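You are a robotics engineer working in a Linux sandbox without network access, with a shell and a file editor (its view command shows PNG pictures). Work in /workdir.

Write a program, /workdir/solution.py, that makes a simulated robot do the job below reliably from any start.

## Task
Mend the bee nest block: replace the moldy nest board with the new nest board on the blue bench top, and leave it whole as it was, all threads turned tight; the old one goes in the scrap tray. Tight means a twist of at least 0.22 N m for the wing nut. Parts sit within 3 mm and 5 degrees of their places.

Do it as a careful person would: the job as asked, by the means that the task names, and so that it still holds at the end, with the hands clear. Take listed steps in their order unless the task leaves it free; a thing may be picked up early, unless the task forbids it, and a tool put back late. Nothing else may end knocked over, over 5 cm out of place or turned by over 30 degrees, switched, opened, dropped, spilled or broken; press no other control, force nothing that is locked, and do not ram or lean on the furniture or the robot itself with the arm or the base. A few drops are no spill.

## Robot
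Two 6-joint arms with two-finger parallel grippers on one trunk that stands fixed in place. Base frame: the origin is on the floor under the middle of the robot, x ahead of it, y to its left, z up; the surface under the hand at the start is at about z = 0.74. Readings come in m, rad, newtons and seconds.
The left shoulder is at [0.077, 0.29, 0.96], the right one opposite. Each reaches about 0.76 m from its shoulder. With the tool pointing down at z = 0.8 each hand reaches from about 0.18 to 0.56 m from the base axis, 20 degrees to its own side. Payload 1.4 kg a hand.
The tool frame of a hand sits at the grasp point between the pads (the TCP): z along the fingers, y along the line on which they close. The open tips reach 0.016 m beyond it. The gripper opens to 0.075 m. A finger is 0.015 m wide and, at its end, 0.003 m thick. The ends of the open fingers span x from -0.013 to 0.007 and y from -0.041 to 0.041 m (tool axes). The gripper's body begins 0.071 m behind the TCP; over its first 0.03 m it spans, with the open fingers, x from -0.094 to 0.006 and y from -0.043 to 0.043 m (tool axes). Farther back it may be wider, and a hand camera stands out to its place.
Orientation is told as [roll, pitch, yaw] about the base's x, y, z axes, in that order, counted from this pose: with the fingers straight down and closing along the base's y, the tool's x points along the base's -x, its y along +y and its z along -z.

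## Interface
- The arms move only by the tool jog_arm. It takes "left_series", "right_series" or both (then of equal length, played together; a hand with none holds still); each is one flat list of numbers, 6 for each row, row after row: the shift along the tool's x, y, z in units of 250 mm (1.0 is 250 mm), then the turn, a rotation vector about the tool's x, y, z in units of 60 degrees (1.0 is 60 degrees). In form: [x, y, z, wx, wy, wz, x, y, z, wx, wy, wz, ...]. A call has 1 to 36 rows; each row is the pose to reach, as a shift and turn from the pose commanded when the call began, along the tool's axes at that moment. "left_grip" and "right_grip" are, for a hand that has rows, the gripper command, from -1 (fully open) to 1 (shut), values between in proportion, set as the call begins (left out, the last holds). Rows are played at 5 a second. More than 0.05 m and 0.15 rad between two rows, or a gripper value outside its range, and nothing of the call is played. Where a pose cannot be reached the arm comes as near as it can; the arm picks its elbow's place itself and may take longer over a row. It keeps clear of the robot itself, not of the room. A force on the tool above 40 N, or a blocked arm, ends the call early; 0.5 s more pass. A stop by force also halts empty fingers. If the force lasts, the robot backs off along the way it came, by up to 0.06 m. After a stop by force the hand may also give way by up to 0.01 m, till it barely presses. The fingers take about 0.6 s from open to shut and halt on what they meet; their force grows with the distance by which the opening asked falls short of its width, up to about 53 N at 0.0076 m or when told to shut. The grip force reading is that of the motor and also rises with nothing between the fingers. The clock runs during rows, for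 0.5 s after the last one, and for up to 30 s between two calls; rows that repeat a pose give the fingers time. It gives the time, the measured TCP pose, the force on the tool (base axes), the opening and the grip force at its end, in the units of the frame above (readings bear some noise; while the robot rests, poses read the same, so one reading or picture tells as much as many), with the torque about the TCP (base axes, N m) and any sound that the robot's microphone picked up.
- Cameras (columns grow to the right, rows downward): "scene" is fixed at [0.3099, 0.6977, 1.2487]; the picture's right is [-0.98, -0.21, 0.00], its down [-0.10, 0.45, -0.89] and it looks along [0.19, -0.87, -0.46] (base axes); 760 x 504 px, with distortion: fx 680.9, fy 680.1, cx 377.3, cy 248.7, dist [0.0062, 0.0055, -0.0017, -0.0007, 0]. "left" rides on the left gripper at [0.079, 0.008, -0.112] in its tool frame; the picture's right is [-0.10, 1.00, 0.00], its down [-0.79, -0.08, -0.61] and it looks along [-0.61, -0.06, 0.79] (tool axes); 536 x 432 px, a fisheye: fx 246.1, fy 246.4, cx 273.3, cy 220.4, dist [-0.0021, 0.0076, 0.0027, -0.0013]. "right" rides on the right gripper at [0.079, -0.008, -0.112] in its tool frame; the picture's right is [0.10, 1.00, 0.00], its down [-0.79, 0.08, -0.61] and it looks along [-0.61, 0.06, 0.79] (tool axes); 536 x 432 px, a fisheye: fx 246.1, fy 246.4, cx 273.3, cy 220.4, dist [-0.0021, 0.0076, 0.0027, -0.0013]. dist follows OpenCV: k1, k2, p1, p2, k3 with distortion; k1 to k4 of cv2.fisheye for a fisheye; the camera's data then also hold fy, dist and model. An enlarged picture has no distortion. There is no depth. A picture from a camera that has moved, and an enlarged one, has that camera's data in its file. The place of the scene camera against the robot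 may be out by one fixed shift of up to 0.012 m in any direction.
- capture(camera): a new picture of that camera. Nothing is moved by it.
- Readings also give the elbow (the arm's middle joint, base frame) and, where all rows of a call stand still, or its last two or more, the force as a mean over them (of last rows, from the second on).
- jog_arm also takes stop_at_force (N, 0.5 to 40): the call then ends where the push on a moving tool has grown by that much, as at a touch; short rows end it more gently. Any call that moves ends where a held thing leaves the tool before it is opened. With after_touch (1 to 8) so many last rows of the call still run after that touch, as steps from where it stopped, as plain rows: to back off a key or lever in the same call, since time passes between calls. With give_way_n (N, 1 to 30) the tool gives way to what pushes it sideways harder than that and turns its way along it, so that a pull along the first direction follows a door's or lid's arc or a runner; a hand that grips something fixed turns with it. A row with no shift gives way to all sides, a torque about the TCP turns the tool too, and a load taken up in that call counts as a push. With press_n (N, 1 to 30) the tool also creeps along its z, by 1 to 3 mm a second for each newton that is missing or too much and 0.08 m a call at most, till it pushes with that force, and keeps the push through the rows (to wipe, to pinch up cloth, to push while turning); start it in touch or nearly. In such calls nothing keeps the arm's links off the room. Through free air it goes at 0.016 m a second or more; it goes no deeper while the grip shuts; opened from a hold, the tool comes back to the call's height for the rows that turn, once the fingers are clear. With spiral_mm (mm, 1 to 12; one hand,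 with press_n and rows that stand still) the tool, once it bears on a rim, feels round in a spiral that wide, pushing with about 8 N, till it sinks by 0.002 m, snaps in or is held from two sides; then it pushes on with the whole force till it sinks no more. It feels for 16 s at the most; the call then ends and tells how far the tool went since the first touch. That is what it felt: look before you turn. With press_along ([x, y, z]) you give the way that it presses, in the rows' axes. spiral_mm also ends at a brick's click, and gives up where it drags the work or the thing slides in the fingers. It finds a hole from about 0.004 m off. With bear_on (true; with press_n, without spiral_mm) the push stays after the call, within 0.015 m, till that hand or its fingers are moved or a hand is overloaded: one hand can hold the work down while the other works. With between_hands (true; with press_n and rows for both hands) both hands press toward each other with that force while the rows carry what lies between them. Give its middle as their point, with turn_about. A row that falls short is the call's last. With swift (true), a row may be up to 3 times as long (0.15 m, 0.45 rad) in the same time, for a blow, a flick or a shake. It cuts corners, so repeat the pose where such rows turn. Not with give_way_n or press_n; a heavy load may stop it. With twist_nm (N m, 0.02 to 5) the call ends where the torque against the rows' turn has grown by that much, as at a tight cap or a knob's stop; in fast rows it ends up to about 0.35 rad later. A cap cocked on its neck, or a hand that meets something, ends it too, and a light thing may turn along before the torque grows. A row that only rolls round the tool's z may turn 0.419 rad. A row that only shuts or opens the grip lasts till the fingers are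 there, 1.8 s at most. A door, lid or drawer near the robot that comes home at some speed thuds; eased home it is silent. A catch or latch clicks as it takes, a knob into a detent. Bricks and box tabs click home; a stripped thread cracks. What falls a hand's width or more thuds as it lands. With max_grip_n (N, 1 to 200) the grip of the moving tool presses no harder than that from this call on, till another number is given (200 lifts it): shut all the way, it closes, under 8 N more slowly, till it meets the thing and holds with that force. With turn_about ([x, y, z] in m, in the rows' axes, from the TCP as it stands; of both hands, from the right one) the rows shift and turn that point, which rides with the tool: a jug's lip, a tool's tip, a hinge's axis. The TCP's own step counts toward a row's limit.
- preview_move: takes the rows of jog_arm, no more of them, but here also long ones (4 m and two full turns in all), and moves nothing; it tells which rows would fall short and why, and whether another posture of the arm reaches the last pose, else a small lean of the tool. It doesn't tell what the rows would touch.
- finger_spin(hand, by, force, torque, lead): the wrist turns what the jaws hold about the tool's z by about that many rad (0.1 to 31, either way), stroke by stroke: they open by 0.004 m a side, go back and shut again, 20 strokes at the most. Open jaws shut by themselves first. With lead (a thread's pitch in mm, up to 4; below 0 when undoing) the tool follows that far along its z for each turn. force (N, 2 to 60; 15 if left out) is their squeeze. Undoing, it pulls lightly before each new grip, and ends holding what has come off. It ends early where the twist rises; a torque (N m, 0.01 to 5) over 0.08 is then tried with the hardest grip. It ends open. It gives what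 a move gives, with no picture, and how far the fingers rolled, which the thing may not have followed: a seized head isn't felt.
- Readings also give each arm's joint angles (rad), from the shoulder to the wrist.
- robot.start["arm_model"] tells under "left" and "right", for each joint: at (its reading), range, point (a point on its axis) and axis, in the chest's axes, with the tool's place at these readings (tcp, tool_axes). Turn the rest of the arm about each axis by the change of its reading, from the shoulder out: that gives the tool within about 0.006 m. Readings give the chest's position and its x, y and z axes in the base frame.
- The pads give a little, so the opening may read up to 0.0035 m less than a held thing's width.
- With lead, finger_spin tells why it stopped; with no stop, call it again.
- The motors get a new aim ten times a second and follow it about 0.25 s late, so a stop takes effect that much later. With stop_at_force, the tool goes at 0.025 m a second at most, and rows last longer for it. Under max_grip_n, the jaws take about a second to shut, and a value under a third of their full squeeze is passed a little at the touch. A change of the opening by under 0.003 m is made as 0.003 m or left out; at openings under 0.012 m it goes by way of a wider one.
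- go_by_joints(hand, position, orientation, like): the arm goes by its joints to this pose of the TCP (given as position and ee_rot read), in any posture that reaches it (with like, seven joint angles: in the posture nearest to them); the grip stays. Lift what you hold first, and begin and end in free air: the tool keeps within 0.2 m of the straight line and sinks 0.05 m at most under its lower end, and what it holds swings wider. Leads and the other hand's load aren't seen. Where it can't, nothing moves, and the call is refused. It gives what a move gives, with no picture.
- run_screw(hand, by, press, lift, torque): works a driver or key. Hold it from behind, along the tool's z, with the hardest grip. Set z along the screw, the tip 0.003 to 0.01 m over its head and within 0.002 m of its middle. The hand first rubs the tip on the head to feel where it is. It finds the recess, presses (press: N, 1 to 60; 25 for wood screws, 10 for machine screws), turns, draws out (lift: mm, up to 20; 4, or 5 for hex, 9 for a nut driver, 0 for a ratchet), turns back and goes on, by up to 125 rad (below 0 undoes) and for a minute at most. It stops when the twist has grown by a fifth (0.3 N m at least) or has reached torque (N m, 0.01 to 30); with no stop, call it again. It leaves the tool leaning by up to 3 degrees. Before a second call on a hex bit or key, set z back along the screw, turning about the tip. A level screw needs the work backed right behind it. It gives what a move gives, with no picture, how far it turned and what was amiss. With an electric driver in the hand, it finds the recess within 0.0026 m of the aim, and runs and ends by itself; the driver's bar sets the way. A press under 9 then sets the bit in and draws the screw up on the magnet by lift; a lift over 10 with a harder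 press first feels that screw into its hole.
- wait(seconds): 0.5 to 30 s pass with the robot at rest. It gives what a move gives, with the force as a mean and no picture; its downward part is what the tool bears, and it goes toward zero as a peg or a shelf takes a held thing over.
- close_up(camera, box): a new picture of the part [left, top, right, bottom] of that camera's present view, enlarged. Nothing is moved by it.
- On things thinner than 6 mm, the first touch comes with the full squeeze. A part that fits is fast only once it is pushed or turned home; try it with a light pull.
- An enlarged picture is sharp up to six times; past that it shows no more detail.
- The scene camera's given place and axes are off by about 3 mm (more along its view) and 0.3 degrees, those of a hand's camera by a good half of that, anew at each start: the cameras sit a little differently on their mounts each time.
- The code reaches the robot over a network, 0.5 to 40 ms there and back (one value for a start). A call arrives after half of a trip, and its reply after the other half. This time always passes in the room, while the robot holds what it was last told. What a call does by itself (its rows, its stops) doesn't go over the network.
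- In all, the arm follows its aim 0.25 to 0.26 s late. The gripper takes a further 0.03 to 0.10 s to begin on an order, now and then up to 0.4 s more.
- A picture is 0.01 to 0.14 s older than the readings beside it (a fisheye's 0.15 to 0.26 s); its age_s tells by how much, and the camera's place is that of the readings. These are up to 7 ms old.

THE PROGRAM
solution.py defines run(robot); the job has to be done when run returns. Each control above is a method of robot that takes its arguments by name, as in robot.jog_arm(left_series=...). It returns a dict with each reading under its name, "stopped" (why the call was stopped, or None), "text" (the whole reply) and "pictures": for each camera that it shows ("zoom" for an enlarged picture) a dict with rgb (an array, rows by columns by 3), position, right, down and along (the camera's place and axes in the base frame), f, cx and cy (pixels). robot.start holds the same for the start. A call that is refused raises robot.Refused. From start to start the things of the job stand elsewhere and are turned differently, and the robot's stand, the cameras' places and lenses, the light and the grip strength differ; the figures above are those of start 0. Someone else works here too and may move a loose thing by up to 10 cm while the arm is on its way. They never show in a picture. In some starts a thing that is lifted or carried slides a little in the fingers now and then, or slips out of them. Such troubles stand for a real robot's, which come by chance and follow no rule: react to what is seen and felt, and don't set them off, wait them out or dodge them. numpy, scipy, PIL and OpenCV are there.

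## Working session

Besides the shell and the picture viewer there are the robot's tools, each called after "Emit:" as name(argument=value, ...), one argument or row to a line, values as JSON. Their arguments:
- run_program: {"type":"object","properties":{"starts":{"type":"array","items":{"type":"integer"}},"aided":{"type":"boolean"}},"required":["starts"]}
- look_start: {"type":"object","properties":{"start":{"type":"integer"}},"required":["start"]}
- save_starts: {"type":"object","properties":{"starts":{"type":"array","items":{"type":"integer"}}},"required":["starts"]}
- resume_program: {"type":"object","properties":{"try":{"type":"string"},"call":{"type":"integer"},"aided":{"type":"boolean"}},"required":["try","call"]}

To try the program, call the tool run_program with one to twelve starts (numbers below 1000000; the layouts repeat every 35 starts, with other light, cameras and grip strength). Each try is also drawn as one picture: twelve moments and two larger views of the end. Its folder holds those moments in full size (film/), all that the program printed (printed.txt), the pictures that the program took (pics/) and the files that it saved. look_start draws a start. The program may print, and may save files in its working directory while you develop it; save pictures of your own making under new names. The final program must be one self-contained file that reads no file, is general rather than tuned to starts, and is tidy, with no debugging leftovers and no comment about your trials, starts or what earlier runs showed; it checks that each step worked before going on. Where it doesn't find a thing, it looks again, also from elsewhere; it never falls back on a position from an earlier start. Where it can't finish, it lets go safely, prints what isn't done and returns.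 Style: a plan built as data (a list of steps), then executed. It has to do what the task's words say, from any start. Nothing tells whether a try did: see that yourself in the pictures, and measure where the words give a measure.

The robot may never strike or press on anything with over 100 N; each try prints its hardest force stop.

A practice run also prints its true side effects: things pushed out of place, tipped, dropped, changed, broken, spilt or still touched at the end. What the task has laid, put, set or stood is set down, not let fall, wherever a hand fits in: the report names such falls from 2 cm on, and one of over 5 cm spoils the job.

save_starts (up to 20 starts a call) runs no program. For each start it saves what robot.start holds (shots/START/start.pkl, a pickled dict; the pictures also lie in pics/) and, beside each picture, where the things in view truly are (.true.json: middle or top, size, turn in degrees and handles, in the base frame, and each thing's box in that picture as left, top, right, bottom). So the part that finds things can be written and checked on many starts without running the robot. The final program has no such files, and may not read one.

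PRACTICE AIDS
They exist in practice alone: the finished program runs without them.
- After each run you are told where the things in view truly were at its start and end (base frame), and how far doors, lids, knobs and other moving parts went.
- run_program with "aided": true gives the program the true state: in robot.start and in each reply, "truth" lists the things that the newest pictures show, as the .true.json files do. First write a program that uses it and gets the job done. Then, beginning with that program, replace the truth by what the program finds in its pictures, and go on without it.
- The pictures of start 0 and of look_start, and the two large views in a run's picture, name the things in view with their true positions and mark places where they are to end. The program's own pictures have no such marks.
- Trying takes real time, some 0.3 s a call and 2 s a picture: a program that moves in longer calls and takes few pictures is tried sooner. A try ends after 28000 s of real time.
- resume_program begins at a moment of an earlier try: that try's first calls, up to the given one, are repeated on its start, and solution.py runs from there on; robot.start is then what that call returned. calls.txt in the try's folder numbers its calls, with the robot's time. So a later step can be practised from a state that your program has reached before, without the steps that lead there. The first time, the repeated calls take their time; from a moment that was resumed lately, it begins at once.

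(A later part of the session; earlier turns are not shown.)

```bash
cd /workdir/dev && cat src/c_chain.py && cat t187.py
```

```text
# ---------------------------------------------------------------- kinematics

TOOL_DOWN = np.diag([-1.0, 1.0, -1.0])


class Chain:
    """The six joints of an arm. All methods take one posture or pose, or several."""

    def __init__(self, start, side):
        model = start["arm_model"][side]
        moving = [k for k, (low, high) in enumerate(model["range"]) if high > low]
        chest = pose(start["chest position"])
        self.at = np.array(model["at"])[moving]
        self.range = np.array(model["range"])[moving].T
        self.points = carry(chest, np.array(model["point"])[moving])
        self.axes = unit(np.array(model["axis"])[moving])
        self.tool = chest @ pose(model["tcp"], Rotation.from_matrix(np.transpose(model["tool_axes"])).as_matrix())
        self.screws = np.zeros((6, 4, 4))
        self.screws[:, :3, :3] = np.cross(np.eye(3), self.axes[:, None])
        self.screws[:, :3, 3] = np.cross(self.points, self.axes)

    def _walk(self, q):
        T, axes, points = np.broadcast_to(np.eye(4), q.shape[:-1] + (4, 4)), [], []
        for k, screw in enumerate(self.screws):
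            axes.append(T[..., :3, :3] @ self.axes[k])
            points.append(T[..., :3, :3] @ self.points[k] + T[..., :3, 3])
            angle = (q[..., k] - self.at[k])[..., None, None]
            T = T @ (np.eye(4) + np.sin(angle) * screw + (1 - np.cos(angle)) * (screw @ screw))
        T, axes, points = T @ self.tool, np.stack(axes, -2), np.stack(points, -2)
        return T, np.concatenate([np.cross(axes, T[..., None, :3, 3] - points), axes], -1).swapaxes(-1, -2)

    def forward(self, q):
        return self._walk(np.asarray(q))[0]

    def jacobian(self, q):
        return self._walk(np.asarray(q))[1]

    def bearing(self, T):
        """The direction from the shoulder's upright axis to a pose."""
        return np.arctan2(T[..., 1, 3] - self.points[0, 1], T[..., 0, 3] - self.points[0, 0])

    def inverse(self, goal):
        """The elbow-up posture at a pose; NaN where the arm is too short."""
        count, goal = np.shape(goal)[:-2], np.reshape(goal, (-1, 4, 4))
        swing = wrap(self.bearing(goal) - self.bearing(self.tool))
        heading = np.arctan2(-goal[..., 0, 1], goal[..., 1, 1]) - np.arctan2(-self.tool[0, 1], self.tool[1, 1])
        q = np.tile(self.at, (len(goal), 1))
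        q[..., 0] += swing * np.sign(self.axes[0, 2])
        q[..., 5] += (heading - swing) * np.sign(self.axes[5, 2])
        for _ in range(16):
            T, J = self._walk(q)
            miss = twist(T, goal)
            if np.abs(miss).max() < 1e-6:
                break
            Jt = J.swapaxes(-1, -2)
            step = np.linalg.solve(Jt @ J + 1e-5 * np.eye(6), Jt @ miss[..., None])[..., 0]
            q += step / np.maximum(1, np.abs(step).max(-1, keepdims=True) / 0.4)
        q[..., 5] = wrap(q[..., 5])
        q[np.abs(miss).max(-1) > 1e-4] = np.nan
        return q.reshape(count + (6,))

    def approach(self, q, goal, tolerance, freedom, load=np.eye(4)):
        """The posture near q that best trades the distance of the tool's load from a pose against each joint's turn."""
        T, J = self._walk(np.asarray(q))
        J[:3] += np.cross(J[3:].T, (T @ load - T)[:3, 3]).T
        for_goal, miss = J / tolerance[:, None], twist(T @ load, goal) / tolerance
        return q + np.linalg.solve(for_goal.T @ for_goal + np.diag(freedom ** -2.0), for_goal.T @ miss)

    def slack(self, q, offsets):
        """How far, in rad, a posture is from the ends of the joints and from a straight elbow."""
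        ends = np.minimum(q - offsets - self.range[0], self.range[1] - q + offsets).min(-1)
        return np.nan_to_num(np.minimum(ends, 0.5 * (q[..., 2] - 0.3)), nan=-1)



class Viewer:
    """Whatever has a camera. `errors` are the entries of the belief on which the camera's pose depends."""

    def __init__(self, robot, name, belief):
        self.robot, self.name, self.belief = robot, name, belief
        self.whole_view = Picture(robot.start["pictures"][name])

    def sees(self, points):
        return self.whole_view.covers(self.whole_view.project(carry(inv(self.camera()), points)))

    def photo(self, points=None, margin=12):
        """The camera's whole view, or a close-up of these points."""
        if points is None:
            return Picture(self.robot.capture(camera=self.name)["pictures"][self.name])
        size = np.array(self.whole_view.rgb.shape[1::-1])
        pixels = self.whole_view.project(carry(inv(self.camera()), points)).clip(0, size)
        low, high = pixels.min(0) - margin, pixels.max(0) + margin
        span = np.clip((high - low).max(), 110, 330)
        corner = np.clip((low + high - span) / 2, 0, size - span)
        reply = self.robot.close_up(camera=self.name, box=[int(v) for v in (*corner, *(corner + span))])
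        return Picture(reply["pictures"]["zoom"])


class Onlooker(Viewer):
    """The fixed camera. Its own place is only roughly known, but it shows very well how far a thing has moved."""

    def __init__(self, robot, belief):
        super().__init__(robot, "scene", belief)
        self.errors = belief.add(np.zeros(6), six(10 * MM, 0.006))

    def camera(self, errors=None):
        return self.whole_view.told_pose @ nudge(self.belief.mean[self.errors] if errors is None else errors)
import json,sys,pickle,numpy as np,cv2
sys.path.insert(0,'/workdir'); import solution; from solution import *
np.set_printoptions(precision=1,suppress=True,linewidth=200)
def pic(n):
    d=json.load(open(f'/workdir/runs/031_start187/pics/{n:03d}_zoom.json')); d['rgb']=cv2.imread(f'/workdir/runs/031_start187/pics/{n:03d}_zoom.png')[...,::-1]; return Picture(d)
class R: start=pickle.load(open('/workdir/runs/032_start187/replies.pkl','rb'))[0][2]
job=Job(R()); arm=job.arms[0]; b=job.belief
up=Belief.update
def update(s,index,res,noise):
    miss,slope,spread=s.linearise(index,res,s.mean[index]); print('    miss',miss*1e3,'sd',np.sqrt(np.diag(spread+noise))*1e3,'chi2 %.0f'%(miss@inv(spread+noise)@miss))
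    return up(s,index,res,noise)
Belief.update=update
def at(n):
    p=pic(n); arm.pass_through(arm.chain.inverse(p.told_pose@inv(arm.told_mount))); return p
def see(n,thing,spread=WIDE,doubt=0):
    p=at(n); thing.base.loosen(doubt)
    f=job.fit(arm,thing,thing.pose(),spread,p,demand=.3); f=job.fit(arm,thing,arm.camera()@f.pose,spread/3,p,demand=.3)
    print(n,thing.name,'q %.2f'%f.quality); print('   ',job.learn(arm,thing,f),'offsets',b.mean[arm.offsets]*1e3)
arm.photo=lambda *a,**k:at(7); print(arm.find_fingers())
job.put(job.foot,level(.455,-.065,.74,60*DEG),3*MM)
see(8,job.foot,WIDE*2); job.put(job.new,level(.429,.157,.74,64*DEG),10*MM); see(9,job.new); see(14,job.foot)
d=job.block.pose()[:2,3]-[.455,-.065]; print('frame',d*1e3)
job.block.move(level(.406+d[0],-.067+d[1],.74,61*DEG)); job.block.loosen(2*MM)
for t in job.layers[2:]+job.nuts: t.missing=True
for n in (386,388,390): see(n,job.new,doubt=1*MM)
arm.opening=.0573
p=at(390); job.new.attach(arm,inv(arm.pose())@job.new.pose())
see(396,job.foot,doubt=1*MM); see(397,job.foot,doubt=6*MM); see(405,job.foot,doubt=6*MM)
```

```bash
cd /workdir/dev && cat src/d_arm.py && cat src/g_plan.py
```

```text
# ---------------------------------------------------------------- what is known, and how well

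class Belief:
    """A Kalman filter over the errors of both arms and the places of the things."""

    def __init__(self):
        self.mean = np.zeros(0)
        self.covariance = np.zeros((0, 0))

    def add(self, mean, sigma):
        self.mean = np.append(self.mean, mean)
        self.covariance = linalg.block_diag(self.covariance, np.diag(np.square(sigma)))
        return np.arange(len(self.mean) - len(mean), len(self.mean))

    def copy(self, source, target):
        """Make some entries a copy of others, so that later news about the arms corrects both."""
        order = np.arange(len(self.mean))
        order[target] = source
        self.mean, self.covariance = self.mean[order], self.covariance[np.ix_(order, order)]

    def loosen(self, index, sigma):
        self.covariance[index, index] += np.square(sigma)

    def fade(self, index, keep, sigma):
        """Keep only a share of what is known about these entries."""
        self.mean[index] *= keep
        self.covariance[index] *= keep[:, None]
        self.covariance[:, index] *= keep
        self.loosen(index, sigma * np.sqrt(1 - keep ** 2))

    def linearise(self, index, function, x):
        """A function of some entries at x: its value, its slope and its covariance."""
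        value = function(x)
        slope = np.transpose([function(x + 1e-6 * axis) - value for axis in np.eye(len(x))]) / 1e-6
        return value, slope, slope @ self.covariance[np.ix_(index, index)] @ slope.T

    def update(self, index, residual, noise):
        """Draw residual(entries) toward zero, unless that would be too great a surprise."""
        mean = self.mean
        for _ in range(3):
            miss, slope, spread = self.linearise(index, residual, mean[index])
            news = slope @ (mean - self.mean)[index] - miss
            gain = self.covariance[:, index] @ slope.T @ inv(spread + noise)
            mean = self.mean + gain @ news
        if news @ inv(spread + noise) @ news > 45:
            return False
        self.mean = mean
        self.covariance = self.covariance - gain @ (spread + noise) @ gain.T
        return True


# ---------------------------------------------------------------- moving an arm

FRICTION = np.array([5, 13.5, 7.5, 6, 7, 6]) * 1e-3
SAG = np.array([0, 0, -3, 0, 0, 0]) * 1e-3
PLAY = np.array([2.7, 1.5, 1.3, 1.2, 1.7, 1.1]) * 1e-3
BEND, WOBBLE = 2.5e-3, 1.3e-3
STIFFNESS = np.array([80, 80, 80, 10, 10, 10])
FAST, STEADY, SLOW, CREEP = 36 * MM, 22 * MM, 8 * MM, 3 * MM
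BLOCKED = 8 * MM
TOUCH, UP = np.zeros(3), np.array([0, 0, 1.0])


def eased(rows):
    """Shares of a path, one for each row, that start and end gently."""
    count = int(np.ceil(rows)) + 2
    k = np.arange(1, count + 1)
    pace = np.minimum(np.minimum(k, k[::-1]), 3)
    return np.cumsum(pace) / pace.sum()


def strides(poses):
    """The lengths of the steps between poses; a turn counts as it shows a sixth of a metre away."""
    steps = twist(poses[:-1], poses[1:]).reshape(-1, 2, 3)
    return (np.linalg.norm(steps, axis=2) / [1, 6]).max(1)


class Arm(Viewer):
    """An arm, moved by true poses: its joints' offsets, play and friction are learnt and allowed for."""

    def __init__(self, robot, side, belief):
        super().__init__(robot, side, belief)
        self.side, self.sign = side, 1 if side == "left" else -1
        self.chain = Chain(robot.start, side)
        self.offsets = belief.add(np.zeros(6), np.full(6, 0.03))
        self.bend = belief.add(np.zeros(6), np.full(6, BEND))
        self.wobble = belief.add(np.zeros(6), np.full(6, WOBBLE))
        self.play = belief.add(PLAY, 0.3 * PLAY)
        self.mount = belief.add(np.zeros(6), six(2 * MM, 0.003))
        self.errors = np.concatenate([self.offsets, self.bend, self.wobble, self.play, self.mount])
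        self.friction, self.sag, self.lag = FRICTION.copy(), SAG.copy(), np.zeros(6)
        self.motors, self.command = self.chain.at, None
        self.fingers_found = self.calibrated = False
        self.read(robot.start)
        self.first_pose = self.chain.forward(self.motors)
        self.told_mount = inv(self.first_pose) @ self.whole_view.told_pose

    def read(self, reply):
        """Take in a reply; the joint angles and the pose each make up for the other's rounding."""
        turn = Rotation.from_euler("xyz", reply[self.side + "_ee_rot"]).as_matrix() @ TOOL_DOWN
        told = pose(reply[self.side + "_position"], turn)
        angles = np.delete(reply[self.side + "_joint angles"], 2)
        self.pass_through(self.chain.approach(angles, told, six(0.18 * MM, 7e-4), np.full(6, 6e-4)))
        self.opening = reply[self.side + "_width"]
        self.twist = reply[self.side + "_wrist_torque"][2]

    def pass_through(self, motors):
        """Each link trails its motor within the gear's play, and grows less well known as it turns."""
        gone = motors - self.motors
        self.lag = np.clip(self.lag + gone / PLAY, -1, 1)
        self.belief.fade(self.bend, np.exp(-np.abs(gone) / 0.8), BEND)
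        self.belief.fade(self.wobble, np.exp(-np.abs(gone) / 0.02), WOBBLE)
        self.motors = motors

    def joints(self, errors=None):
        errors = self.belief.mean[self.errors] if errors is None else errors
        offsets, bend, wobble, play, _ = errors.reshape(5, 6)
        return self.motors + offsets + bend + wobble - play * self.lag

    def pose(self):
        return self.chain.forward(self.joints())

    def camera(self, errors=None):
        errors = self.belief.mean[self.errors] if errors is None else errors
        return self.chain.forward(self.joints(errors)) @ self.told_mount @ nudge(errors[-6:])

    def slack(self, poses):
        return self.chain.slack(self.chain.inverse(poses), self.belief.mean[self.offsets])

    def view(self, picture, motors):
        """A whole picture that was taken at these motor angles, placed by all that is known of the arm by now."""
        tool = self.chain.forward(motors + self.belief.mean[self.offsets])
        return View(picture, tool @ self.told_mount @ nudge(self.belief.mean[self.mount]),
                    hand_shape(FULL_OPENING).blank(2 * MM).at(tool))

    def find_fingers(self):
        """Learn from the open fingers' outline how the camera sits on the hand."""
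        picture = self.photo(carry(self.pose(), corners((-0.03, -0.06, -0.04), (0.008, 0.06, 0.016))), 4)
        outline = fingertip_outline(1) + fingertip_outline(-1)
        fit = fit_shape(picture, outline, inv(self.told_mount), six(2 * MM, 0.003))
        return fit is not None and fit.quality > 0.5 and self.belief.update(
            self.mount, lambda x: as_six(inv(self.told_mount @ nudge(x) @ fit.pose)),
            fit.covariance + np.diag(six(0.3 * MM, 0.003) ** 2))

    def anchor(self):
        """Make the pose that is read the commanded one."""
        motors = np.clip(self.motors, *(self.chain.range + [[0.003], [-0.003]]))
        T = self.chain.forward(motors)
        turn = Rotation.from_matrix(T[:3, :3] @ TOOL_DOWN).as_euler("xyz")
        self.read(self.robot.go_by_joints(hand=self.side, position=T[:3, 3].tolist(), orientation=turn.tolist(),
                                          like=np.insert(motors, 2, 0).tolist()))
        self.command = motors

    def send(self, commands, via=(), **options):
        """Play joint commands as rows of jog_arm; False if they ended at the twist that was asked for."""
        for first in range(0, len(commands), 36):
            if self.command is None:
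                self.anchor()
            batch = np.clip(commands[first:first + 36], *(self.chain.range + [[0.003], [-0.003]]))
            rows = as_six(inv(self.chain.forward(self.command)) @ self.chain.forward(batch))
            for before, row in zip(rows[:, 3:], rows[1:, 3:]):
                if before @ row < -4:
                    row -= 2 * np.pi * unit(row)
            steps = np.linalg.norm(np.diff(rows, axis=0, prepend=0).reshape(-1, 2, 3), axis=2)
            swift = {"swift": True} if (steps > [0.049, 0.147]).any() else {}
            series = (rows / six(0.25, 60 * DEG)).ravel().tolist()
            reply = self.robot.jog_arm(**{self.side + "_series": series}, **swift, **options)
            self.command = batch[-1]
            if reply["stopped"] or "out of reach" in reply["text"]:
                self.read(reply)
                self.command = None
                if "torque" in (reply["stopped"] or "") and "twist_nm" in options:
                    return False
                raise Trouble(f"the {self.side} arm stopped short: {reply['stopped'] or 'out of reach'}")
        for motors in via:
            self.pass_through(motors)
        self.read(reply)
        return True

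    def ways(self, path):
        """The direction in which each joint runs at each posture of a path; 0 for one that stays."""
        ways, farthest, since = np.zeros_like(path), self.joints(), np.zeros(6, int)
        for k, posture in enumerate(path):
            for j, gone in enumerate(posture - farthest):
                onward, clear = gone * ways[k, j] > 0, abs(gone) > 1e-3
                if clear and not onward:
                    ways[since[j]:, j] = np.sign(gone)
                if clear or onward:
                    farthest[j], since[j] = posture[j], k + 1
        return ways

    def follow(self, path, rest=2, push=None, **options):
        """Run through true postures.

        In contact, `push` is the force (base axes) to press with beyond what the path itself causes.
        """
        if np.isnan(path).any():
            raise Trouble(f"the {self.side} arm cannot reach there")
        path = np.vstack([path] + [path[-1]] * rest)
        ways, before = self.ways(path), self.motors
        motors = before + path - self.joints() + (ways - self.lag) * np.abs(ways) * self.belief.mean[self.play]
        commands = motors + self.sag + ways * self.friction
        if push is not None:
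            commands += np.einsum("nij,i->nj", self.chain.jacobian(path)[:, :3], push) / STIFFNESS
        if not self.send(commands, motors[:-2 - rest], **options):
            return False
        if push is None:
            short = np.clip(motors[-1] - self.motors, -0.008, 0.008) * (np.abs(self.motors - before) > 0.003)
            self.sag += 0.13 * short
            self.friction = np.clip(self.friction + 0.13 * short * ways[-1], 0.4 * FRICTION, 1.6 * FRICTION)
        return True

    def line(self, goal, pace=SLOW, **options):
        """Move the tool straight to a pose."""
        start = self.pose()
        way = as_six(inv(start) @ goal)
        shares = eased(strides(np.array([start, goal]))[0] / pace)
        return self.follow(self.chain.inverse([start @ nudge(way * share) for share in shares]), **options)

    def run_along(self, trail, pace, **options):
        """Move along a close sequence of postures."""
        gone = np.append(0, np.cumsum(strides(self.chain.forward(trail)) + 1e-9))
        marks = eased(gone[-1] / pace) * gone[-1]
        return self.follow(np.transpose([np.interp(marks, gone, angles) for angles in trail.T]), **options)

    def settle(self, goal, tolerance, **options):
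        """Move on toward a pose, asking a little less each time; False if something keeps the tool from it."""
        for k in range(6):
            if distance(self.pose(), goal) < tolerance * (1 + 0.25 * k):
                break
            self.line(goal, **options)
            if distance(self.pose(), goal) > BLOCKED:
                return False
        return distance(self.pose(), goal) < 3 * tolerance

    def relax(self):
        """Stay here, with no push left in the joints."""
        self.send(np.array([self.motors + self.sag] * 2))

    def grip(self, opening):
        self.send(np.array([self.motors + self.sag] * 4), **{self.side + "_grip": 1 - 2 * opening / FULL_OPENING})

    def dipped(self, depth):
        """The posture with the tool lowered by the shoulder alone, which is the truest way down."""
        q = self.joints()
        q[1] -= depth / self.chain.jacobian(q)[2, 1]
        return q

    def dip(self, depth):
        self.follow(np.linspace(self.joints(), self.dipped(depth), 4)[1:], push=TOUCH)



# ---------------------------------------------------------------- choosing grasps, places and paths

PINCH = 12 * MM
PINCH_HEIGHT = 8 * MM
SWEEP = 98 * DEG
NARROW = NUT[0] + 16 * MM
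NO_WAY = (-1, None, None, None)


def hand_over(T, lean=0.0, back=0.0):
    """The tool's pose with the fingers pinching at T, `back` of it toward the camera, and leaning that way."""
    return T @ pose((-back, 0, 0), (0, -lean, 0)) @ pose(turn=TOOL_DOWN) @ pose((0, 0, -PINCH))


def grasps_of(kind):
    """Poses of the tool in a part's frame, what each costs, and which let the camera see the rods' foot."""
    if kind == "toppled":
        ways = np.array([(flip, lean, (np.cos(flip) - lean + 0.14) * 6 * MM)
                         for flip in (0, np.pi) for lean in np.array([9, -15, 22]) * DEG])
    elif kind == "nut":
        ways = lattice([0, np.pi], np.array([6, 10, 14, 20, 32, -15]) * DEG, [0]).reshape(-1, 3)
    else:
        ways = lattice([0, np.pi], np.array([0, 8, 16, 24]) * DEG, np.array([0, 15, 30, 42]) * MM).reshape(-1, 3)
    _, lean, back = ways.T
    tools = np.array([hand_over(level(0, 0, PINCH_HEIGHT, flip), *way) for flip, *way in ways])
    costs = 0.6 * np.abs(lean - 9 * DEG)
    if kind in ("nut", "toppled"):
        return tools, costs, np.full(len(tools), True)
    return tools, costs + 5 * np.abs(back - 18 * MM), (back >= 0.1 * lean - 14 * MM) & (back >= 0.17 * (lean - 8 * DEG))


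def footprint(size):
    return lattice(np.linspace(-0.5, 0.5, 7), np.linspace(-0.5, 0.5, 4), [0]).reshape(-1, 3) * size


class Planner(Scene):
    """A merit of 1 means ample reach and room, one of 0 that there is none left."""

    def __init__(self, robot):
        super().__init__(robot)
        self.failed_grasps = []

    def headroom(self, T, place):
        """How far a part or the fingertips rise from a pose to be clear of the place where it is."""
        return np.maximum(BENCH_Z + ROD_TOP + 16 * MM - T[..., 2, 3], 45 * MM) if place is self.block else 40 * MM

    def merit(self, poses, grasps, place=None, opening=FULL_OPENING):
        """The merit of holding a part, for each arm, grasp and pose; `place` is what it rests on."""
        above = poses.copy()
        above[:, 2, 3] += self.headroom(poses, place)
        tools = np.array([poses, above])[:, None] @ grasps[:, None]
        reach = np.array([arm.slack(tools).min(0) for arm in self.arms]) / 0.15
        hand = hand_points(opening)
        gap, worth = np.full(reach.shape[1:], -1.0), (reach > 0).any(0)
        points, tips = carry(tools[0][worth], hand), hand[:, 2] > -20 * MM
        around = self.clearance(points, place)
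        around = np.where(tips, np.maximum(around, 1.5 * MM + 0.1 * around), around - 10 * MM)
        over_bench = points[..., 2] - BENCH_Z + np.where(tips, 15 * MM, -3 * MM)
        gap[worth] = np.minimum(around, over_bench).min(-1).clip(None, 15 * MM)
        for tool in self.failed_grasps:
            gap[worth] -= 12 * MM * (np.abs(points - carry(tool, hand)).max((1, 2)) < 10 * MM)
        return np.minimum(reach, gap / (15 * MM)).clip(-1, 1)

    def ways_to_hold(self, part, threading=False):
        """The grasps of a part where it is now, with the merit and the cost of each for each arm."""
        if part.base in self.arms:
            return inv(part.offset)[None], np.where([[arm is part.base] for arm in self.arms], 1.0, -9.0), np.zeros(1)
        grasps, costs, sighted = grasps_of(part.kind)
        merit = self.merit(part.pose()[None], grasps, part.base)[..., 0]
        keep = (merit > 0).any(0) & (sighted | (not threading))
        return grasps[keep], merit[:, keep], costs[keep]

    def ways_onward(self, part, targets, place):
        """Like ways_to_hold, for a part at the best of the targets."""
        grasps, costs, sighted = grasps_of(part.kind)
        return grasps, self.merit(targets, grasps, place).max(2) - 9 * (~sighted & (place is self.block)), costs

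    def best_transfer(self, part, targets, place):
        """The merit, arm, grasp and target of the best way to take a part to one of the targets."""
        grasps, at_source, costs = self.ways_to_hold(part, place is self.block)
        if not len(grasps):
            return NO_WAY
        merit = np.minimum(at_source[..., None], self.merit(targets, grasps, place))
        a, g, t = np.unravel_index((merit - costs[:, None] - 0.002 * np.arange(len(targets))).argmax(), merit.shape)
        return merit[a, g, t], self.arms[a], grasps[g], targets[t]

    def free_spots(self, part, margin):
        """Poses on the bare bench with a margin round the part, the nearest ones first."""
        ground = footprint(np.maximum(part.size, BOARD[1]))
        cells = GRID[::5, ::5][self.map.room[::5, ::5] > BOARD[1] / 2 + margin / 2]
        spots = np.array([pose(cell) @ turn for cell in cells for turn in ANY_TURN])
        spots = spots[on_grid(self.map.room, carry(spots, ground)).min(1) > margin / 2]
        place = part.base if isinstance(part.base, Place) and part.base is not self.block else None
        spots = spots[self.clearance(carry(spots, ground + [0, 0, 8 * MM]), place).min(1) > margin]
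        return spots[np.argsort(np.linalg.norm(spots[:, :2, 3] - part.pose()[:2, 3], axis=1), kind="stable")]

    def best_spot(self, part, onward=None):
        """Like best_transfer, to a free spot from which the part can be taken again in one of the `onward` ways."""
        grasps, at_source, costs = self.ways_to_hold(part)
        best = NO_WAY
        for margin, worth in ((32 * MM, 1.0), (20 * MM, 0.6)) if len(grasps) else ():
            spots = self.free_spots(part, margin)
            for first in range(0, len(spots), 60):
                some = spots[first:first + 60]
                score = np.minimum(at_source[..., None], self.merit(some, grasps)) - costs[:, None]
                if onward and score.max() > best[0]:
                    later, at_end, later_costs = onward
                    back = np.minimum(at_end[..., None], self.merit(some, later)) - later_costs[:, None]
                    score = np.minimum(score, back.max((0, 1))) + 0.05 * score
                a, g, t = np.unravel_index(score.argmax(), score.shape)
                far = np.linalg.norm(some[:, :2, 3] - part.pose()[:2, 3], axis=1)
                value = min(score[a, g, t], worth) - 0.5 * far[t]
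                if value > best[0] and score[a, g, t] > -0.1:
                    best = (value, self.arms[a], grasps[g], some[t])
                if best[0] > min(worth, at_source.max()) - 0.5 * far[-1] - 0.1:
                    break
        if best[1] is None:
            raise Trouble(f"there is no free spot within reach for {part.name}")
        return best

    def ease(self, nut, poses, place):
        """How well a nut could be taken at each of these poses."""
        grasps, costs, _ = grasps_of(nut.kind)
        return (self.merit(poses, grasps, place) - costs[:, None]).max((0, 1))

    def best_drag(self, nut):
        """The arm, grasp and end pose for drawing a nut along the bench, pinched from any side."""
        grasps = np.array([hand_over(level(0, 0, PINCH_HEIGHT, yaw * DEG), lean * DEG)
                           for lean in (9, -15, 22, -28, 32, 40) for yaw in range(0, 360, 15)])
        shifts = [level(0, 0, 0, way * DEG)[:3, 0] * far * MM for far in (40, 70) for way in range(0, 360, 30)]
        ways = np.array([[pose(shift * share) @ nut.pose() for share in (0.4, 0.7, 1)] for shift in shifts])
        room = np.minimum(self.clearance(ways[..., :3, 3] + [0, 0, 8 * MM], nut.base),
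                          on_grid(self.map.room, ways[..., :3, 3]))
        ends = ways[:, -1]
        worth = self.ease(nut, ends, nut.base) + 10 * room[:, -1].clip(None, 0.1) - 9 * (room.min(1) < 15 * MM)
        merit = self.merit(np.array([nut.pose(), *ends]), grasps, nut.base, NARROW)
        merit = np.minimum(merit[..., :1], merit[..., 1:]) + 0.15 * grasps[:, None, 2, 2] ** 2
        a, g, e = np.unravel_index((merit + 0.5 * worth).argmax(), merit.shape)
        if merit[a, g, e] < -0.3 or worth[e] < -2:
            raise Trouble(f"no hand can get at {nut.name}")
        return self.arms[a], grasps[g], ends[e]

    def best_wrench(self, rod):
        """The merit, arm, grasp and middle heading for turning a nut that sits at this pose."""
        grasps, costs, _ = (ways[:4] for ways in grasps_of("nut"))
        choices = []
        for arm in self.arms:
            middle = arm.chain.bearing(rod)
            poses = np.array([level(*rod[:3, 3] + [0, 0, rise], middle + turn)
                              for turn in np.linspace(-SWEEP, SWEEP, 7) for rise in (0, 30 * MM)])
            merits = (arm.slack(poses @ grasps[:, None]).min(1) / 0.15).clip(-1, 1.5)
            choices += [(merit - cost, arm, grasp, middle) for merit, cost, grasp in zip(merits, costs, grasps)]
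        return max(choices, key=lambda choice: choice[0])

    def work_merit(self, T):
        """How well the arms could work on the block if it stood at a pose."""
        nuts = min(self.best_wrench(T @ nut.seat)[0] for nut in self.nuts)
        if nuts < 0:
            return nuts
        grasps, costs, sighted = grasps_of("board")
        boards = self.merit((T @ self.new.seat)[None], grasps, self.block)[..., 0] - costs
        return min(nuts, boards[:, sighted].max() + 0.1, boards.max(1).min() + 0.5)

    def best_work_pose(self):
        """The pose nearest to the block's own, with a free way to it, at which it is well within reach."""
        here = self.block.pose()
        shifts = lattice(np.arange(-14, 5), np.arange(-10, 11), [0]).reshape(-1, 3) * 10 * MM
        best = (self.work_merit(here) + 0.3, here)
        for shift in shifts[np.argsort(np.linalg.norm(shifts, axis=1), kind="stable")][1:]:
            if best[0] > 0.8:
                break
            way = np.array([pose(shift * share) @ here for share in (0.5, 1)])
            points = carry(way, footprint(FOOT) + [0, 0, 8 * MM])
            if on_grid(self.map.room, points).min() > 8 * MM and self.clearance(points, self.block).min() > 22 * MM:
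                best = max(best, (self.work_merit(way[1]) - 0.001, way[1]), key=lambda choice: choice[0])
        return best[1]

    def aloft(self, arm, T, height):
        """The posture at or above a height over a pose, drawn in toward the shoulder as far as need be."""
        T = raised(T, max(height - T[2, 3], 0))
        inward = unit((arm.chain.points[0] - T[:3, 3]) * [1, 1, 0])
        poses = np.array([pose(inward * step) @ T for step in np.arange(20) * 10 * MM])
        return arm.chain.inverse(poses[(arm.slack(poses) > 0.03).argmax()])

    def best_trail(self, arm, goal):
        """Postures that lead to a pose, as low as is clear of everything."""
        start, end = arm.joints(), arm.chain.inverse(goal)
        if arm.slack(goal) < -0.08:
            raise Trouble(f"the {arm.side} arm cannot reach there")
        points = hand_points(arm.opening)
        for thing in self.known():
            if thing.base is arm:
                points = np.vstack([points, carry(thing.offset, footprint(thing.size))])
        best = (-np.inf, None)
        for height in (None, 0.81, 0.85, 0.89, 0.92, 0.95, 0.98):
            stops = [start, *(self.aloft(arm, T, height) for T in (arm.pose(), goal) if height), end]
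            if np.isnan(stops).any():
                continue
            trail = np.vstack([np.linspace(a, b, 25) for a, b in zip(stops, stops[1:])])
            tools = arm.chain.forward(trail)
            swept = carry(tools, points)
            gap = np.minimum(self.clearance(swept), swept[..., 2] - BENCH_Z).min(1)
            gone = np.append(0, np.cumsum(strides(tools)))
            wanted = np.minimum(gap[0] + 0.15 * gone, gap[-1] + 0.15 * (gone[-1] - gone)).clip(None, 25 * MM)
            best = max(best, ((gap - wanted).min(), trail), key=lambda choice: choice[0])
            if best[0] > -3 * MM:
                break
        return best[1]
```

```bash
cd /workdir/dev && cat src/h_hands.py
```

```text
# ---------------------------------------------------------------- handling

HOVER = 4.5 * MM
AIMS = np.array([(0, 0, 0), (0, 0, 0), (0, 0, 0), (1, 0, 0), (-1, 0, 0), (0, 1, 0), (0, -1, 0),
                 (0, 0, 14), (0, 0, -14), (2, 0, 0), (-2, 0, 0)]) * MM


class Hands(Planner):
    """Taking, carrying and putting down. Each method checks its work and raises Trouble if it failed."""

    def park(self, arm):
        goal = hand_over(level(0.2, 0.42 * arm.sign, 0.99, 30 * DEG * arm.sign))
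        if distance(arm.pose(), goal) > 50 * MM:
            arm.run_along(self.best_trail(arm, goal), FAST)

    def travel(self, arm, goal):
        self.park(next(other for other in self.arms if other is not arm))
        arm.run_along(self.best_trail(arm, goal), STEADY if self.held(arm) else FAST)
        if distance(arm.pose(), goal) > 35 * MM:
            arm.relax()
            raise Trouble(f"something holds the {arm.side} arm back")

    def open_hand(self, arm, opening=FULL_OPENING):
        if abs(arm.opening - opening) > 2 * MM:
            arm.grip(opening)

    def withdraw(self, arm, height):
        """Go straight up, by this much or as far as the arm reaches."""
        poses = np.array([raised(arm.pose(), share * height) for share in np.linspace(1, 0, 11)])
        arm.line(poses[(arm.slack(poses) > min(0, arm.slack(poses[-1]) - 0.01)).argmax()], STEADY / 2)

    def close_on(self, arm, part, grasp, opening=FULL_OPENING):
        """Bring the fingers round a standing part and shut them."""
        witness, planned = self.foot if part.base is self.block else part, part.pose()
        self.failed_grasps.append(planned @ grasp)
        self.open_hand(arm, opening)
        self.travel(arm, raised(planned @ grasp, self.headroom(planned, part.base)))
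        self.look(arm, witness, 2 * MM)
        if distance(planned, part.pose()) > 25 * MM:
            raise Trouble(f"{part.name} has moved")
        arm.line(raised(part.pose() @ grasp, 22 * MM), STEADY / 2)
        self.look(arm, witness)
        arm.line(part.pose() @ grasp)
        self.look(arm, witness, 0.5 * MM)
        goal = part.pose() @ grasp
        if distance(arm.pose(), goal) > BLOCKED or not arm.settle(goal, 1.3 * MM):
            raise Trouble(f"the fingers did not get round {part.name}")
        if part.kind == "toppled":
            arm.dip(6 * MM)
        arm.grip(0)

    def grasp(self, arm, part, grasp):
        self.close_on(arm, part, grasp)
        if abs(arm.opening - part.size[1]) > 5 * MM:
            (self.foot if part.base is self.block else part).missing = True
            raise Trouble(f"the fingers missed {part.name}")
        self.failed_grasps.pop()

    def take(self, arm, part, grasp):
        """Lift a part clear of where it is, unless it is in the hand already."""
        if part.base is arm:
            return
        place = part.base
        self.grasp(arm, part, grasp)
        offset = inv(arm.pose()) @ part.pose()
        offset[1, 3] = 0
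        part.attach(arm, offset)
        if place is self.block:
            self.glide(part, ROD_TOP + 3 * MM)
        self.withdraw(arm, 14 * MM if place is self.block else 35 * MM)
        self.gauge_held(part)

    def lower(self, part, target):
        """Lower a held part until it rests at about this pose."""
        arm = part.base
        for gap in (22 * MM, 6 * MM):
            arm.line(raised(target, gap) @ inv(part.offset), rest=1)
            if part.pose()[2, 3] > target[2, 3] + gap + 7 * MM:
                raise Trouble(f"something is in the way of {part.name}")
        arm.settle(raised(target, 6 * MM) @ inv(part.offset), 3 * MM)
        for depth in np.array([4, 8, 12]) * MM:
            arm.line(raised(target, -depth) @ inv(part.offset), CREEP, push=TOUCH)
            if part.pose()[2, 3] - target[2, 3] + depth > 2.5 * MM:
                return
        raise Trouble(f"nothing bears {part.name}")

    def set_down(self, part, target):
        """Stand a held part at a pose, and see that it stays there."""
        arm = part.base
        self.travel(arm, raised(target, 40 * MM) @ inv(part.offset))
        self.gauge_held(part)
        self.lower(part, target)
        self.check_grip(part)
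        resting = level(*part.pose()[:2, 3], target[2, 3], yaw_of(part.pose()))
        arm.relax()
        arm.grip(FULL_OPENING)
        if tilt_of(target) > 45 * DEG:
            part.kind, resting = "nut", self.fallen(part, part.pose() @ ON_SIDE)
        self.put(part, resting, 2 * MM)
        self.withdraw(arm, 40 * MM)
        self.look(arm, part, 2 * MM)

    def lay_down(self, part, onward=None):
        """Move a part to a free spot of the bench."""
        _, arm, grasp, spot = self.best_spot(part, onward)
        self.take(arm, part, grasp)
        self.set_down(part, spot)

    def on_rods(self, part, height):
        """The tool's pose with a held part in line with the rods, the way round that it is now."""
        turn = yaw_of(part.pose()) - yaw_of(self.block.pose())
        turn -= 0 if part.kind == "nut" else wrap(turn, np.pi)
        return self.block.pose() @ level(part.seat[0, 3], 0, height, turn) @ inv(part.offset)

    def glide(self, part, height):
        """Slide a held part up or down the rods, in short steps, never forcing it."""
        arm, way, sticking = part.base, np.sign(height - self.height_of(part)), 0
        while way * (height - self.height_of(part)) > 2.5 * MM:
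            before = self.height_of(part)
            step = 13 * MM if way > 0 else min(before - height, 13 * MM)
            arm.line(self.on_rods(part, before + way * step), SLOW, push=TOUCH, rest=1)
            if way * (self.height_of(part) - before) < step / 2 - 1.5 * MM:
                arm.relax()
                sticking += 1
                if sticking > 6:
                    raise Trouble(f"{part.name} sticks on the rods")
                self.sight(part)

    def sight(self, part):
        """Measure how a held part sits in the fingers and where the block is."""
        arm = part.base
        self.gauge_held(part)
        self.look(arm, self.foot)

    def line_up(self, part, aim):
        """Bring a held part to where a dip lands its holes on the tips of the rods."""
        arm = part.base
        goal = self.on_rods(part, ROD_TOP - 0.5 * MM) @ part.offset @ level(aim[0], aim[1], 0, aim[2])
        holes = [(0, 0, 0)] if part.kind == "nut" else [(-ROD_X, 0, 0), (ROD_X, 0, 0)]
        tolerance = np.array([0.1, 0.1, 0.1, 15, 15, 50 if part.kind == "nut" else 2]) * MM
        for _ in range(8):
            drop = part.pose()[2, 3] - goal[2, 3]
            landing = arm.chain.forward(arm.dipped(drop)) @ part.offset
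            miss = np.linalg.norm((carry(landing, holes) - carry(goal, holes))[:, :2], axis=1).max()
            if miss < 0.45 * MM and 1.5 * MM < drop < 9 * MM and tilt_of(landing) < 1.5 * DEG:
                break
            by_wrist = arm.chain.approach(arm.dipped(drop), goal, tolerance, np.array([1e-5, 1, 1e-5, 1, 1, 1]),
                                          part.offset)
            if tilt_of(arm.chain.forward(by_wrist) @ part.offset) > 1.2 * DEG or not 2.5 * MM < drop < 9 * MM:
                posture = arm.chain.inverse(goal @ inv(part.offset))
                posture[1] += HOVER / arm.chain.jacobian(posture)[2, 1]
                arm.line(arm.chain.forward(posture), rest=1)
            else:
                by_wrist[:3] = arm.joints()[:3]
                arm.follow(by_wrist[None], push=TOUCH)
        return part.pose()[2, 3] - goal[2, 3]

    def slips_on(self, part):
        """Whether light dips take a held part from the tips of the rods down onto them."""
        for k in range(8):
            before = self.height_of(part)
            part.base.dip(3.5 * MM)
            if self.height_of(part) < ROD_TOP - 4.5 * MM:
                return True
            if k and self.height_of(part) > before - 0.6 * MM:
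                break
        return False

    def thread(self, part, target, height):
        """Take a held part over the rods, turned like the target, and down them to a height."""
        arm = part.base
        self.travel(arm, raised(target, BENCH_Z + ROD_TOP + 18 * MM - target[2, 3]) @ inv(part.offset))
        self.sight(part)
        arm.line(self.on_rods(part, ROD_TOP + HOVER + 1.5 * MM))
        for aim in AIMS:
            self.line_up(part, aim)
            self.sight(part)
            arm.dip(self.line_up(part, aim) + 3 * MM)
            if self.slips_on(part):
                break
            arm.dip(self.height_of(part) - ROD_TOP - HOVER)
        else:
            raise Trouble(f"{part.name} does not go onto the rods")
        self.glide(part, height + 2 * MM)
        arm.line(self.on_rods(part, height - 3 * MM), CREEP, push=TOUCH)
        self.check_grip(part)

    def bring(self, part, targets, place):
        """Get a part into a hand that can take it to one of the targets, and give that target."""
        merit, arm, grasp, target = self.best_transfer(part, targets, place)
        if merit < 0.25:
            detour, other, first_grasp, spot = self.best_spot(part, self.ways_onward(part, targets, place))
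            if detour > merit + 0.1:
                self.take(other, part, first_grasp)
                self.set_down(part, spot)
                merit, arm, grasp, target = self.best_transfer(part, targets, place)
        if merit < -0.25:
            raise Trouble(f"no hand can take {part.name} to its place")
        self.take(arm, part, grasp)
        return target

    def drag_clear(self, nut):
        """Draw a nut that lies in a tight spot along the bench, to where there is room."""
        arm, grasp, end = self.best_drag(nut)
        self.close_on(arm, nut, grasp, NARROW)
        arm.line(raised(end @ grasp, 2 * MM))
        self.put(nut, end, 5 * MM)
        self.open_hand(arm, NARROW)
        self.withdraw(arm, 60 * MM)
        self.look(arm, nut, 5 * MM)

    def stand_up(self, nut):
        """See that a loose nut stands upright and within reach.

        A toppled one is taken by the tips of its wings and rolled: from its wings onto its hub, and from
        there until it tips onto its foot.
        """
        on_bench = nut.base not in self.arms and self.height_of(nut) < 2 * MM
        if on_bench and self.ease(nut, nut.pose()[None], nut.base) < 0.2:
            self.drag_clear(nut)
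        onto_hub = pose(turn=(0, 28 * DEG, 0))
        onto_foot = turned(pose((0, 0, 3.5 * MM), (0, -43 * DEG, 0)), 90 * DEG) @ inv(ON_SIDE)
        for _ in range(3):
            if nut.kind == "nut":
                return
            spots = both_ways(self.free_spots(nut, 45 * MM)[:1000:7])
            spot = self.bring(nut, spots @ onto_foot, None) @ inv(onto_foot)
            on_wings = tilt_of(nut.seen @ ON_SIDE) > tilt_of(ON_SIDE) + 6 * DEG
            self.set_down(nut, spot @ (onto_hub if on_wings else onto_foot))
        raise Trouble(f"{nut.name} does not stand up")

    def shift_block(self, place):
        """Carry the bolted block, just off the bench, to a place."""
        roof = self.layers[-1]
        grasps, costs, _ = grasps_of("roof")
        ends = np.array([roof.pose(), place.pose() @ roof.offset])
        merit = self.merit(ends, grasps, self.block).min(2) - costs - 8 * np.abs(grasps[:, 0, 3])
        a, g = np.unravel_index(merit.argmax(), merit.shape)
        arm = self.arms[a]
        self.grasp(arm, roof, grasps[g])
        offset = inv(arm.pose()) @ self.block.pose()
        try:
            arm.line(raised(arm.pose(), 5 * MM), CREEP, push=BLOCK_WEIGHT * UP)
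            arm.line(raised(place.pose(), 5 * MM) @ inv(offset), SLOW, push=BLOCK_WEIGHT * UP)
            arm.settle(raised(place.pose(), 3 * MM) @ inv(offset), 1.5 * MM, push=BLOCK_WEIGHT * UP)
            arm.line(raised(place.pose(), -2 * MM) @ inv(offset), CREEP, push=TOUCH)
        finally:
            self.block.move(arm.pose() @ offset)
            self.block.loosen(2 * MM)
        self.open_hand(arm)
        self.withdraw(arm, 45 * MM)
        self.look(arm, self.foot, 2 * MM)


# ---------------------------------------------------------------- turning a wing nut

QUARTER = 90 * DEG
LOOSEN, TIGHTEN = 1, -1
LIGHT_GRIP = NUT[1] - 4 * MM
TIGHT_READING = 0.4  # N m at the wrist: the 0.22 that is asked for, the joint's own friction and a margin


class Wrench:
    """A hand that turns a nut in half turns. Headings are counted from the middle of its stroke."""

    def __init__(self, hands, nut):
        self.hands, self.nut = hands, nut
        _, self.arm, self.grasp, self.middle = hands.best_wrench(hands.block.pose() @ nut.seat)

    def ways_to_hold(self):
        """The grasps with which this hand can bring the nut to its rod, with their merits and costs."""
        merits = np.where([[arm is self.arm] * 2 for arm in self.hands.arms], 1.0, -9.0)
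        return both_ways(np.eye(4)) @ self.grasp, merits, np.zeros(2)

    def rise(self):
        return self.hands.height_of(self.nut) - SEAT

    def heading(self):
        return wrap(yaw_of(self.arm.pose() @ inv(self.grasp)) - self.middle)

    def nut_at(self, heading, rise):
        return level(*(self.hands.block.pose() @ self.nut.seat)[:3, 3] + rise * UP, self.middle + heading)

    def tool(self, heading, rise):
        return self.nut_at(heading, rise) @ self.grasp

    def start(self, way):
        """The heading, as far back as can be, at which the fingers fit beside the wings."""
        wings = way * (yaw_of(self.nut.pose()) - self.middle)
        return way * max(wrap(wings + 30 * DEG, np.pi) - 30 * DEG, -QUARTER)

    def sweep(self, heading, pace, lead=0.0, **options):
        first, rise = self.heading(), self.rise()
        turns = eased(abs(heading - first) / pace) * (heading - first)
        poses = [self.tool(first + turn, rise + lead * turn / (2 * np.pi)) for turn in turns]
        return self.arm.follow(self.arm.chain.inverse(poses), **options)

    def come(self, way):
        """Bring the open fingers round the nut."""
        self.hands.open_hand(self.arm)
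        self.hands.travel(self.arm, self.tool(self.start(way), self.rise() + 35 * MM))
        self.hands.look(self.arm, self.hands.foot, 2 * MM)
        self.hands.gauge_nut(self.arm, self.nut, search=True)
        self.arm.line(self.tool(self.heading(), self.rise()))

    def engage(self, way, opening):
        """Swing the open fingers back and close them on the nut."""
        self.hands.open_hand(self.arm)
        for _ in range(3):
            if abs(self.start(way) - self.heading()) > 12 * DEG:
                self.sweep(self.start(way), 0.3)
            self.hands.gauge_nut(self.arm, self.nut)
            if abs(self.start(way) - self.heading()) <= 12 * DEG:
                break
        self.arm.settle(self.tool(self.heading(), self.rise()), 1.3 * MM, rest=1)
        self.arm.grip(opening)
        if abs(self.arm.opening - NUT[1]) > 5 * MM:
            raise Trouble(f"the fingers missed {self.nut.name}")

    def turn(self, heading, pace, push, **options):
        """Turn the gripped nut, pushing it up or down the while; False if the twist stopped it."""
        first = self.heading()
        done = self.sweep(heading, pace, PITCH, rest=1, push=push * UP, **options)
        turn = self.heading() - first
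        self.nut.offset = turned(raised(self.nut.offset, PITCH * turn / (2 * np.pi)), turn)
        return done

    def comes_free(self):
        """Pull lightly at the gripped nut; whether it slides up its rod while the block stays down."""
        hands, arm, low = self.hands, self.arm, self.arm.pose()
        arm.line(raised(low, 7 * MM), CREEP, push=TOUCH)
        if arm.pose()[2, 3] - low[2, 3] < 3.5 * MM:
            return False
        fit = hands.fit(arm, hands.foot, hands.block.pose(), six(2 * MM, 0.015))
        return not fit or carry(arm.camera() @ fit.pose, [self.nut.seat[:3, 3]])[0, 2] < BENCH_Z + SEAT + 3 * MM

    def unscrew(self):
        """Turn the nut off its thread and lift it from the rod."""
        self.come(LOOSEN)
        for _ in range(24):
            seated = self.rise() < 0.9 * MM
            self.engage(LOOSEN, 0 if seated else LIGHT_GRIP)
            held, last = inv(self.arm.pose()) @ self.nut.pose(), self.rise() > THREAD_LENGTH - 0.7 * MM
            self.turn(QUARTER, 0.12 if seated else 0.2, -8 * seated, twist_nm=0.8)
            if last and self.comes_free():
                self.nut.attach(self.arm, held)
                self.arm.grip(0)
                self.hands.glide(self.nut, ROD_TOP + 3 * MM)
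                self.hands.withdraw(self.arm, 14 * MM)
                return self.hands.gauge_held(self.nut)
        raise Trouble(f"{self.nut.name} does not come off")

    def start_thread(self):
        """Set the held nut on its rod and give it a first half turn."""
        self.hands.thread(self.nut, self.nut_at(QUARTER, 0), SEAT + THREAD_LENGTH)
        turn = yaw_of(self.nut.pose()) - yaw_of(self.hands.block.pose())
        self.nut.attach(self.hands.block, level(self.nut.seat[0, 3], 0, SEAT + THREAD_LENGTH, turn))
        self.arm.grip(LIGHT_GRIP)
        self.turn(-QUARTER, 0.2, -2.5, twist_nm=0.2)

    def run_down(self):
        """Turn the nut down until it touches the roof."""
        for _ in range(24):
            self.engage(TIGHTEN, LIGHT_GRIP)
            if self.rise() > 1.0 * MM:
                self.turn(-QUARTER, 0.2, -2.5 * (self.rise() > THREAD_LENGTH - 1.2 * MM), twist_nm=0.2)
            elif not self.turn(-QUARTER, 0.08, -6, twist_nm=0.1):
                return
        raise Trouble(f"{self.nut.name} does not run down")

    def tighten(self):
        """Turn the seated nut on in small steps, pressing so that the block holds still, until it is tight."""
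        for _ in range(5):
            self.engage(TIGHTEN, 0)
            heading, twists = self.heading() - 5 * DEG, [0, 0]
            while heading > -SWEEP:
                self.turn(heading, 0.1, -12)
                twists.append(abs(self.arm.twist))
                if np.mean(twists[-3:]) > TIGHT_READING or np.mean(twists[-2:]) > 1.15 * TIGHT_READING:
                    return
                heading -= (10 if len(twists) > 4 and twists[-1] < 0.28 else 4) * DEG
        raise Trouble(f"{self.nut.name} does not get tight")

    def leave(self):
        self.arm.relax()
        self.hands.open_hand(self.arm)
        self.hands.gauge_nut(self.arm, self.nut)
        self.hands.withdraw(self.arm, 35 * MM)
        if self.rise() > 1.2 * MM:
            raise Trouble(f"{self.nut.name} is not down on the roof")
```

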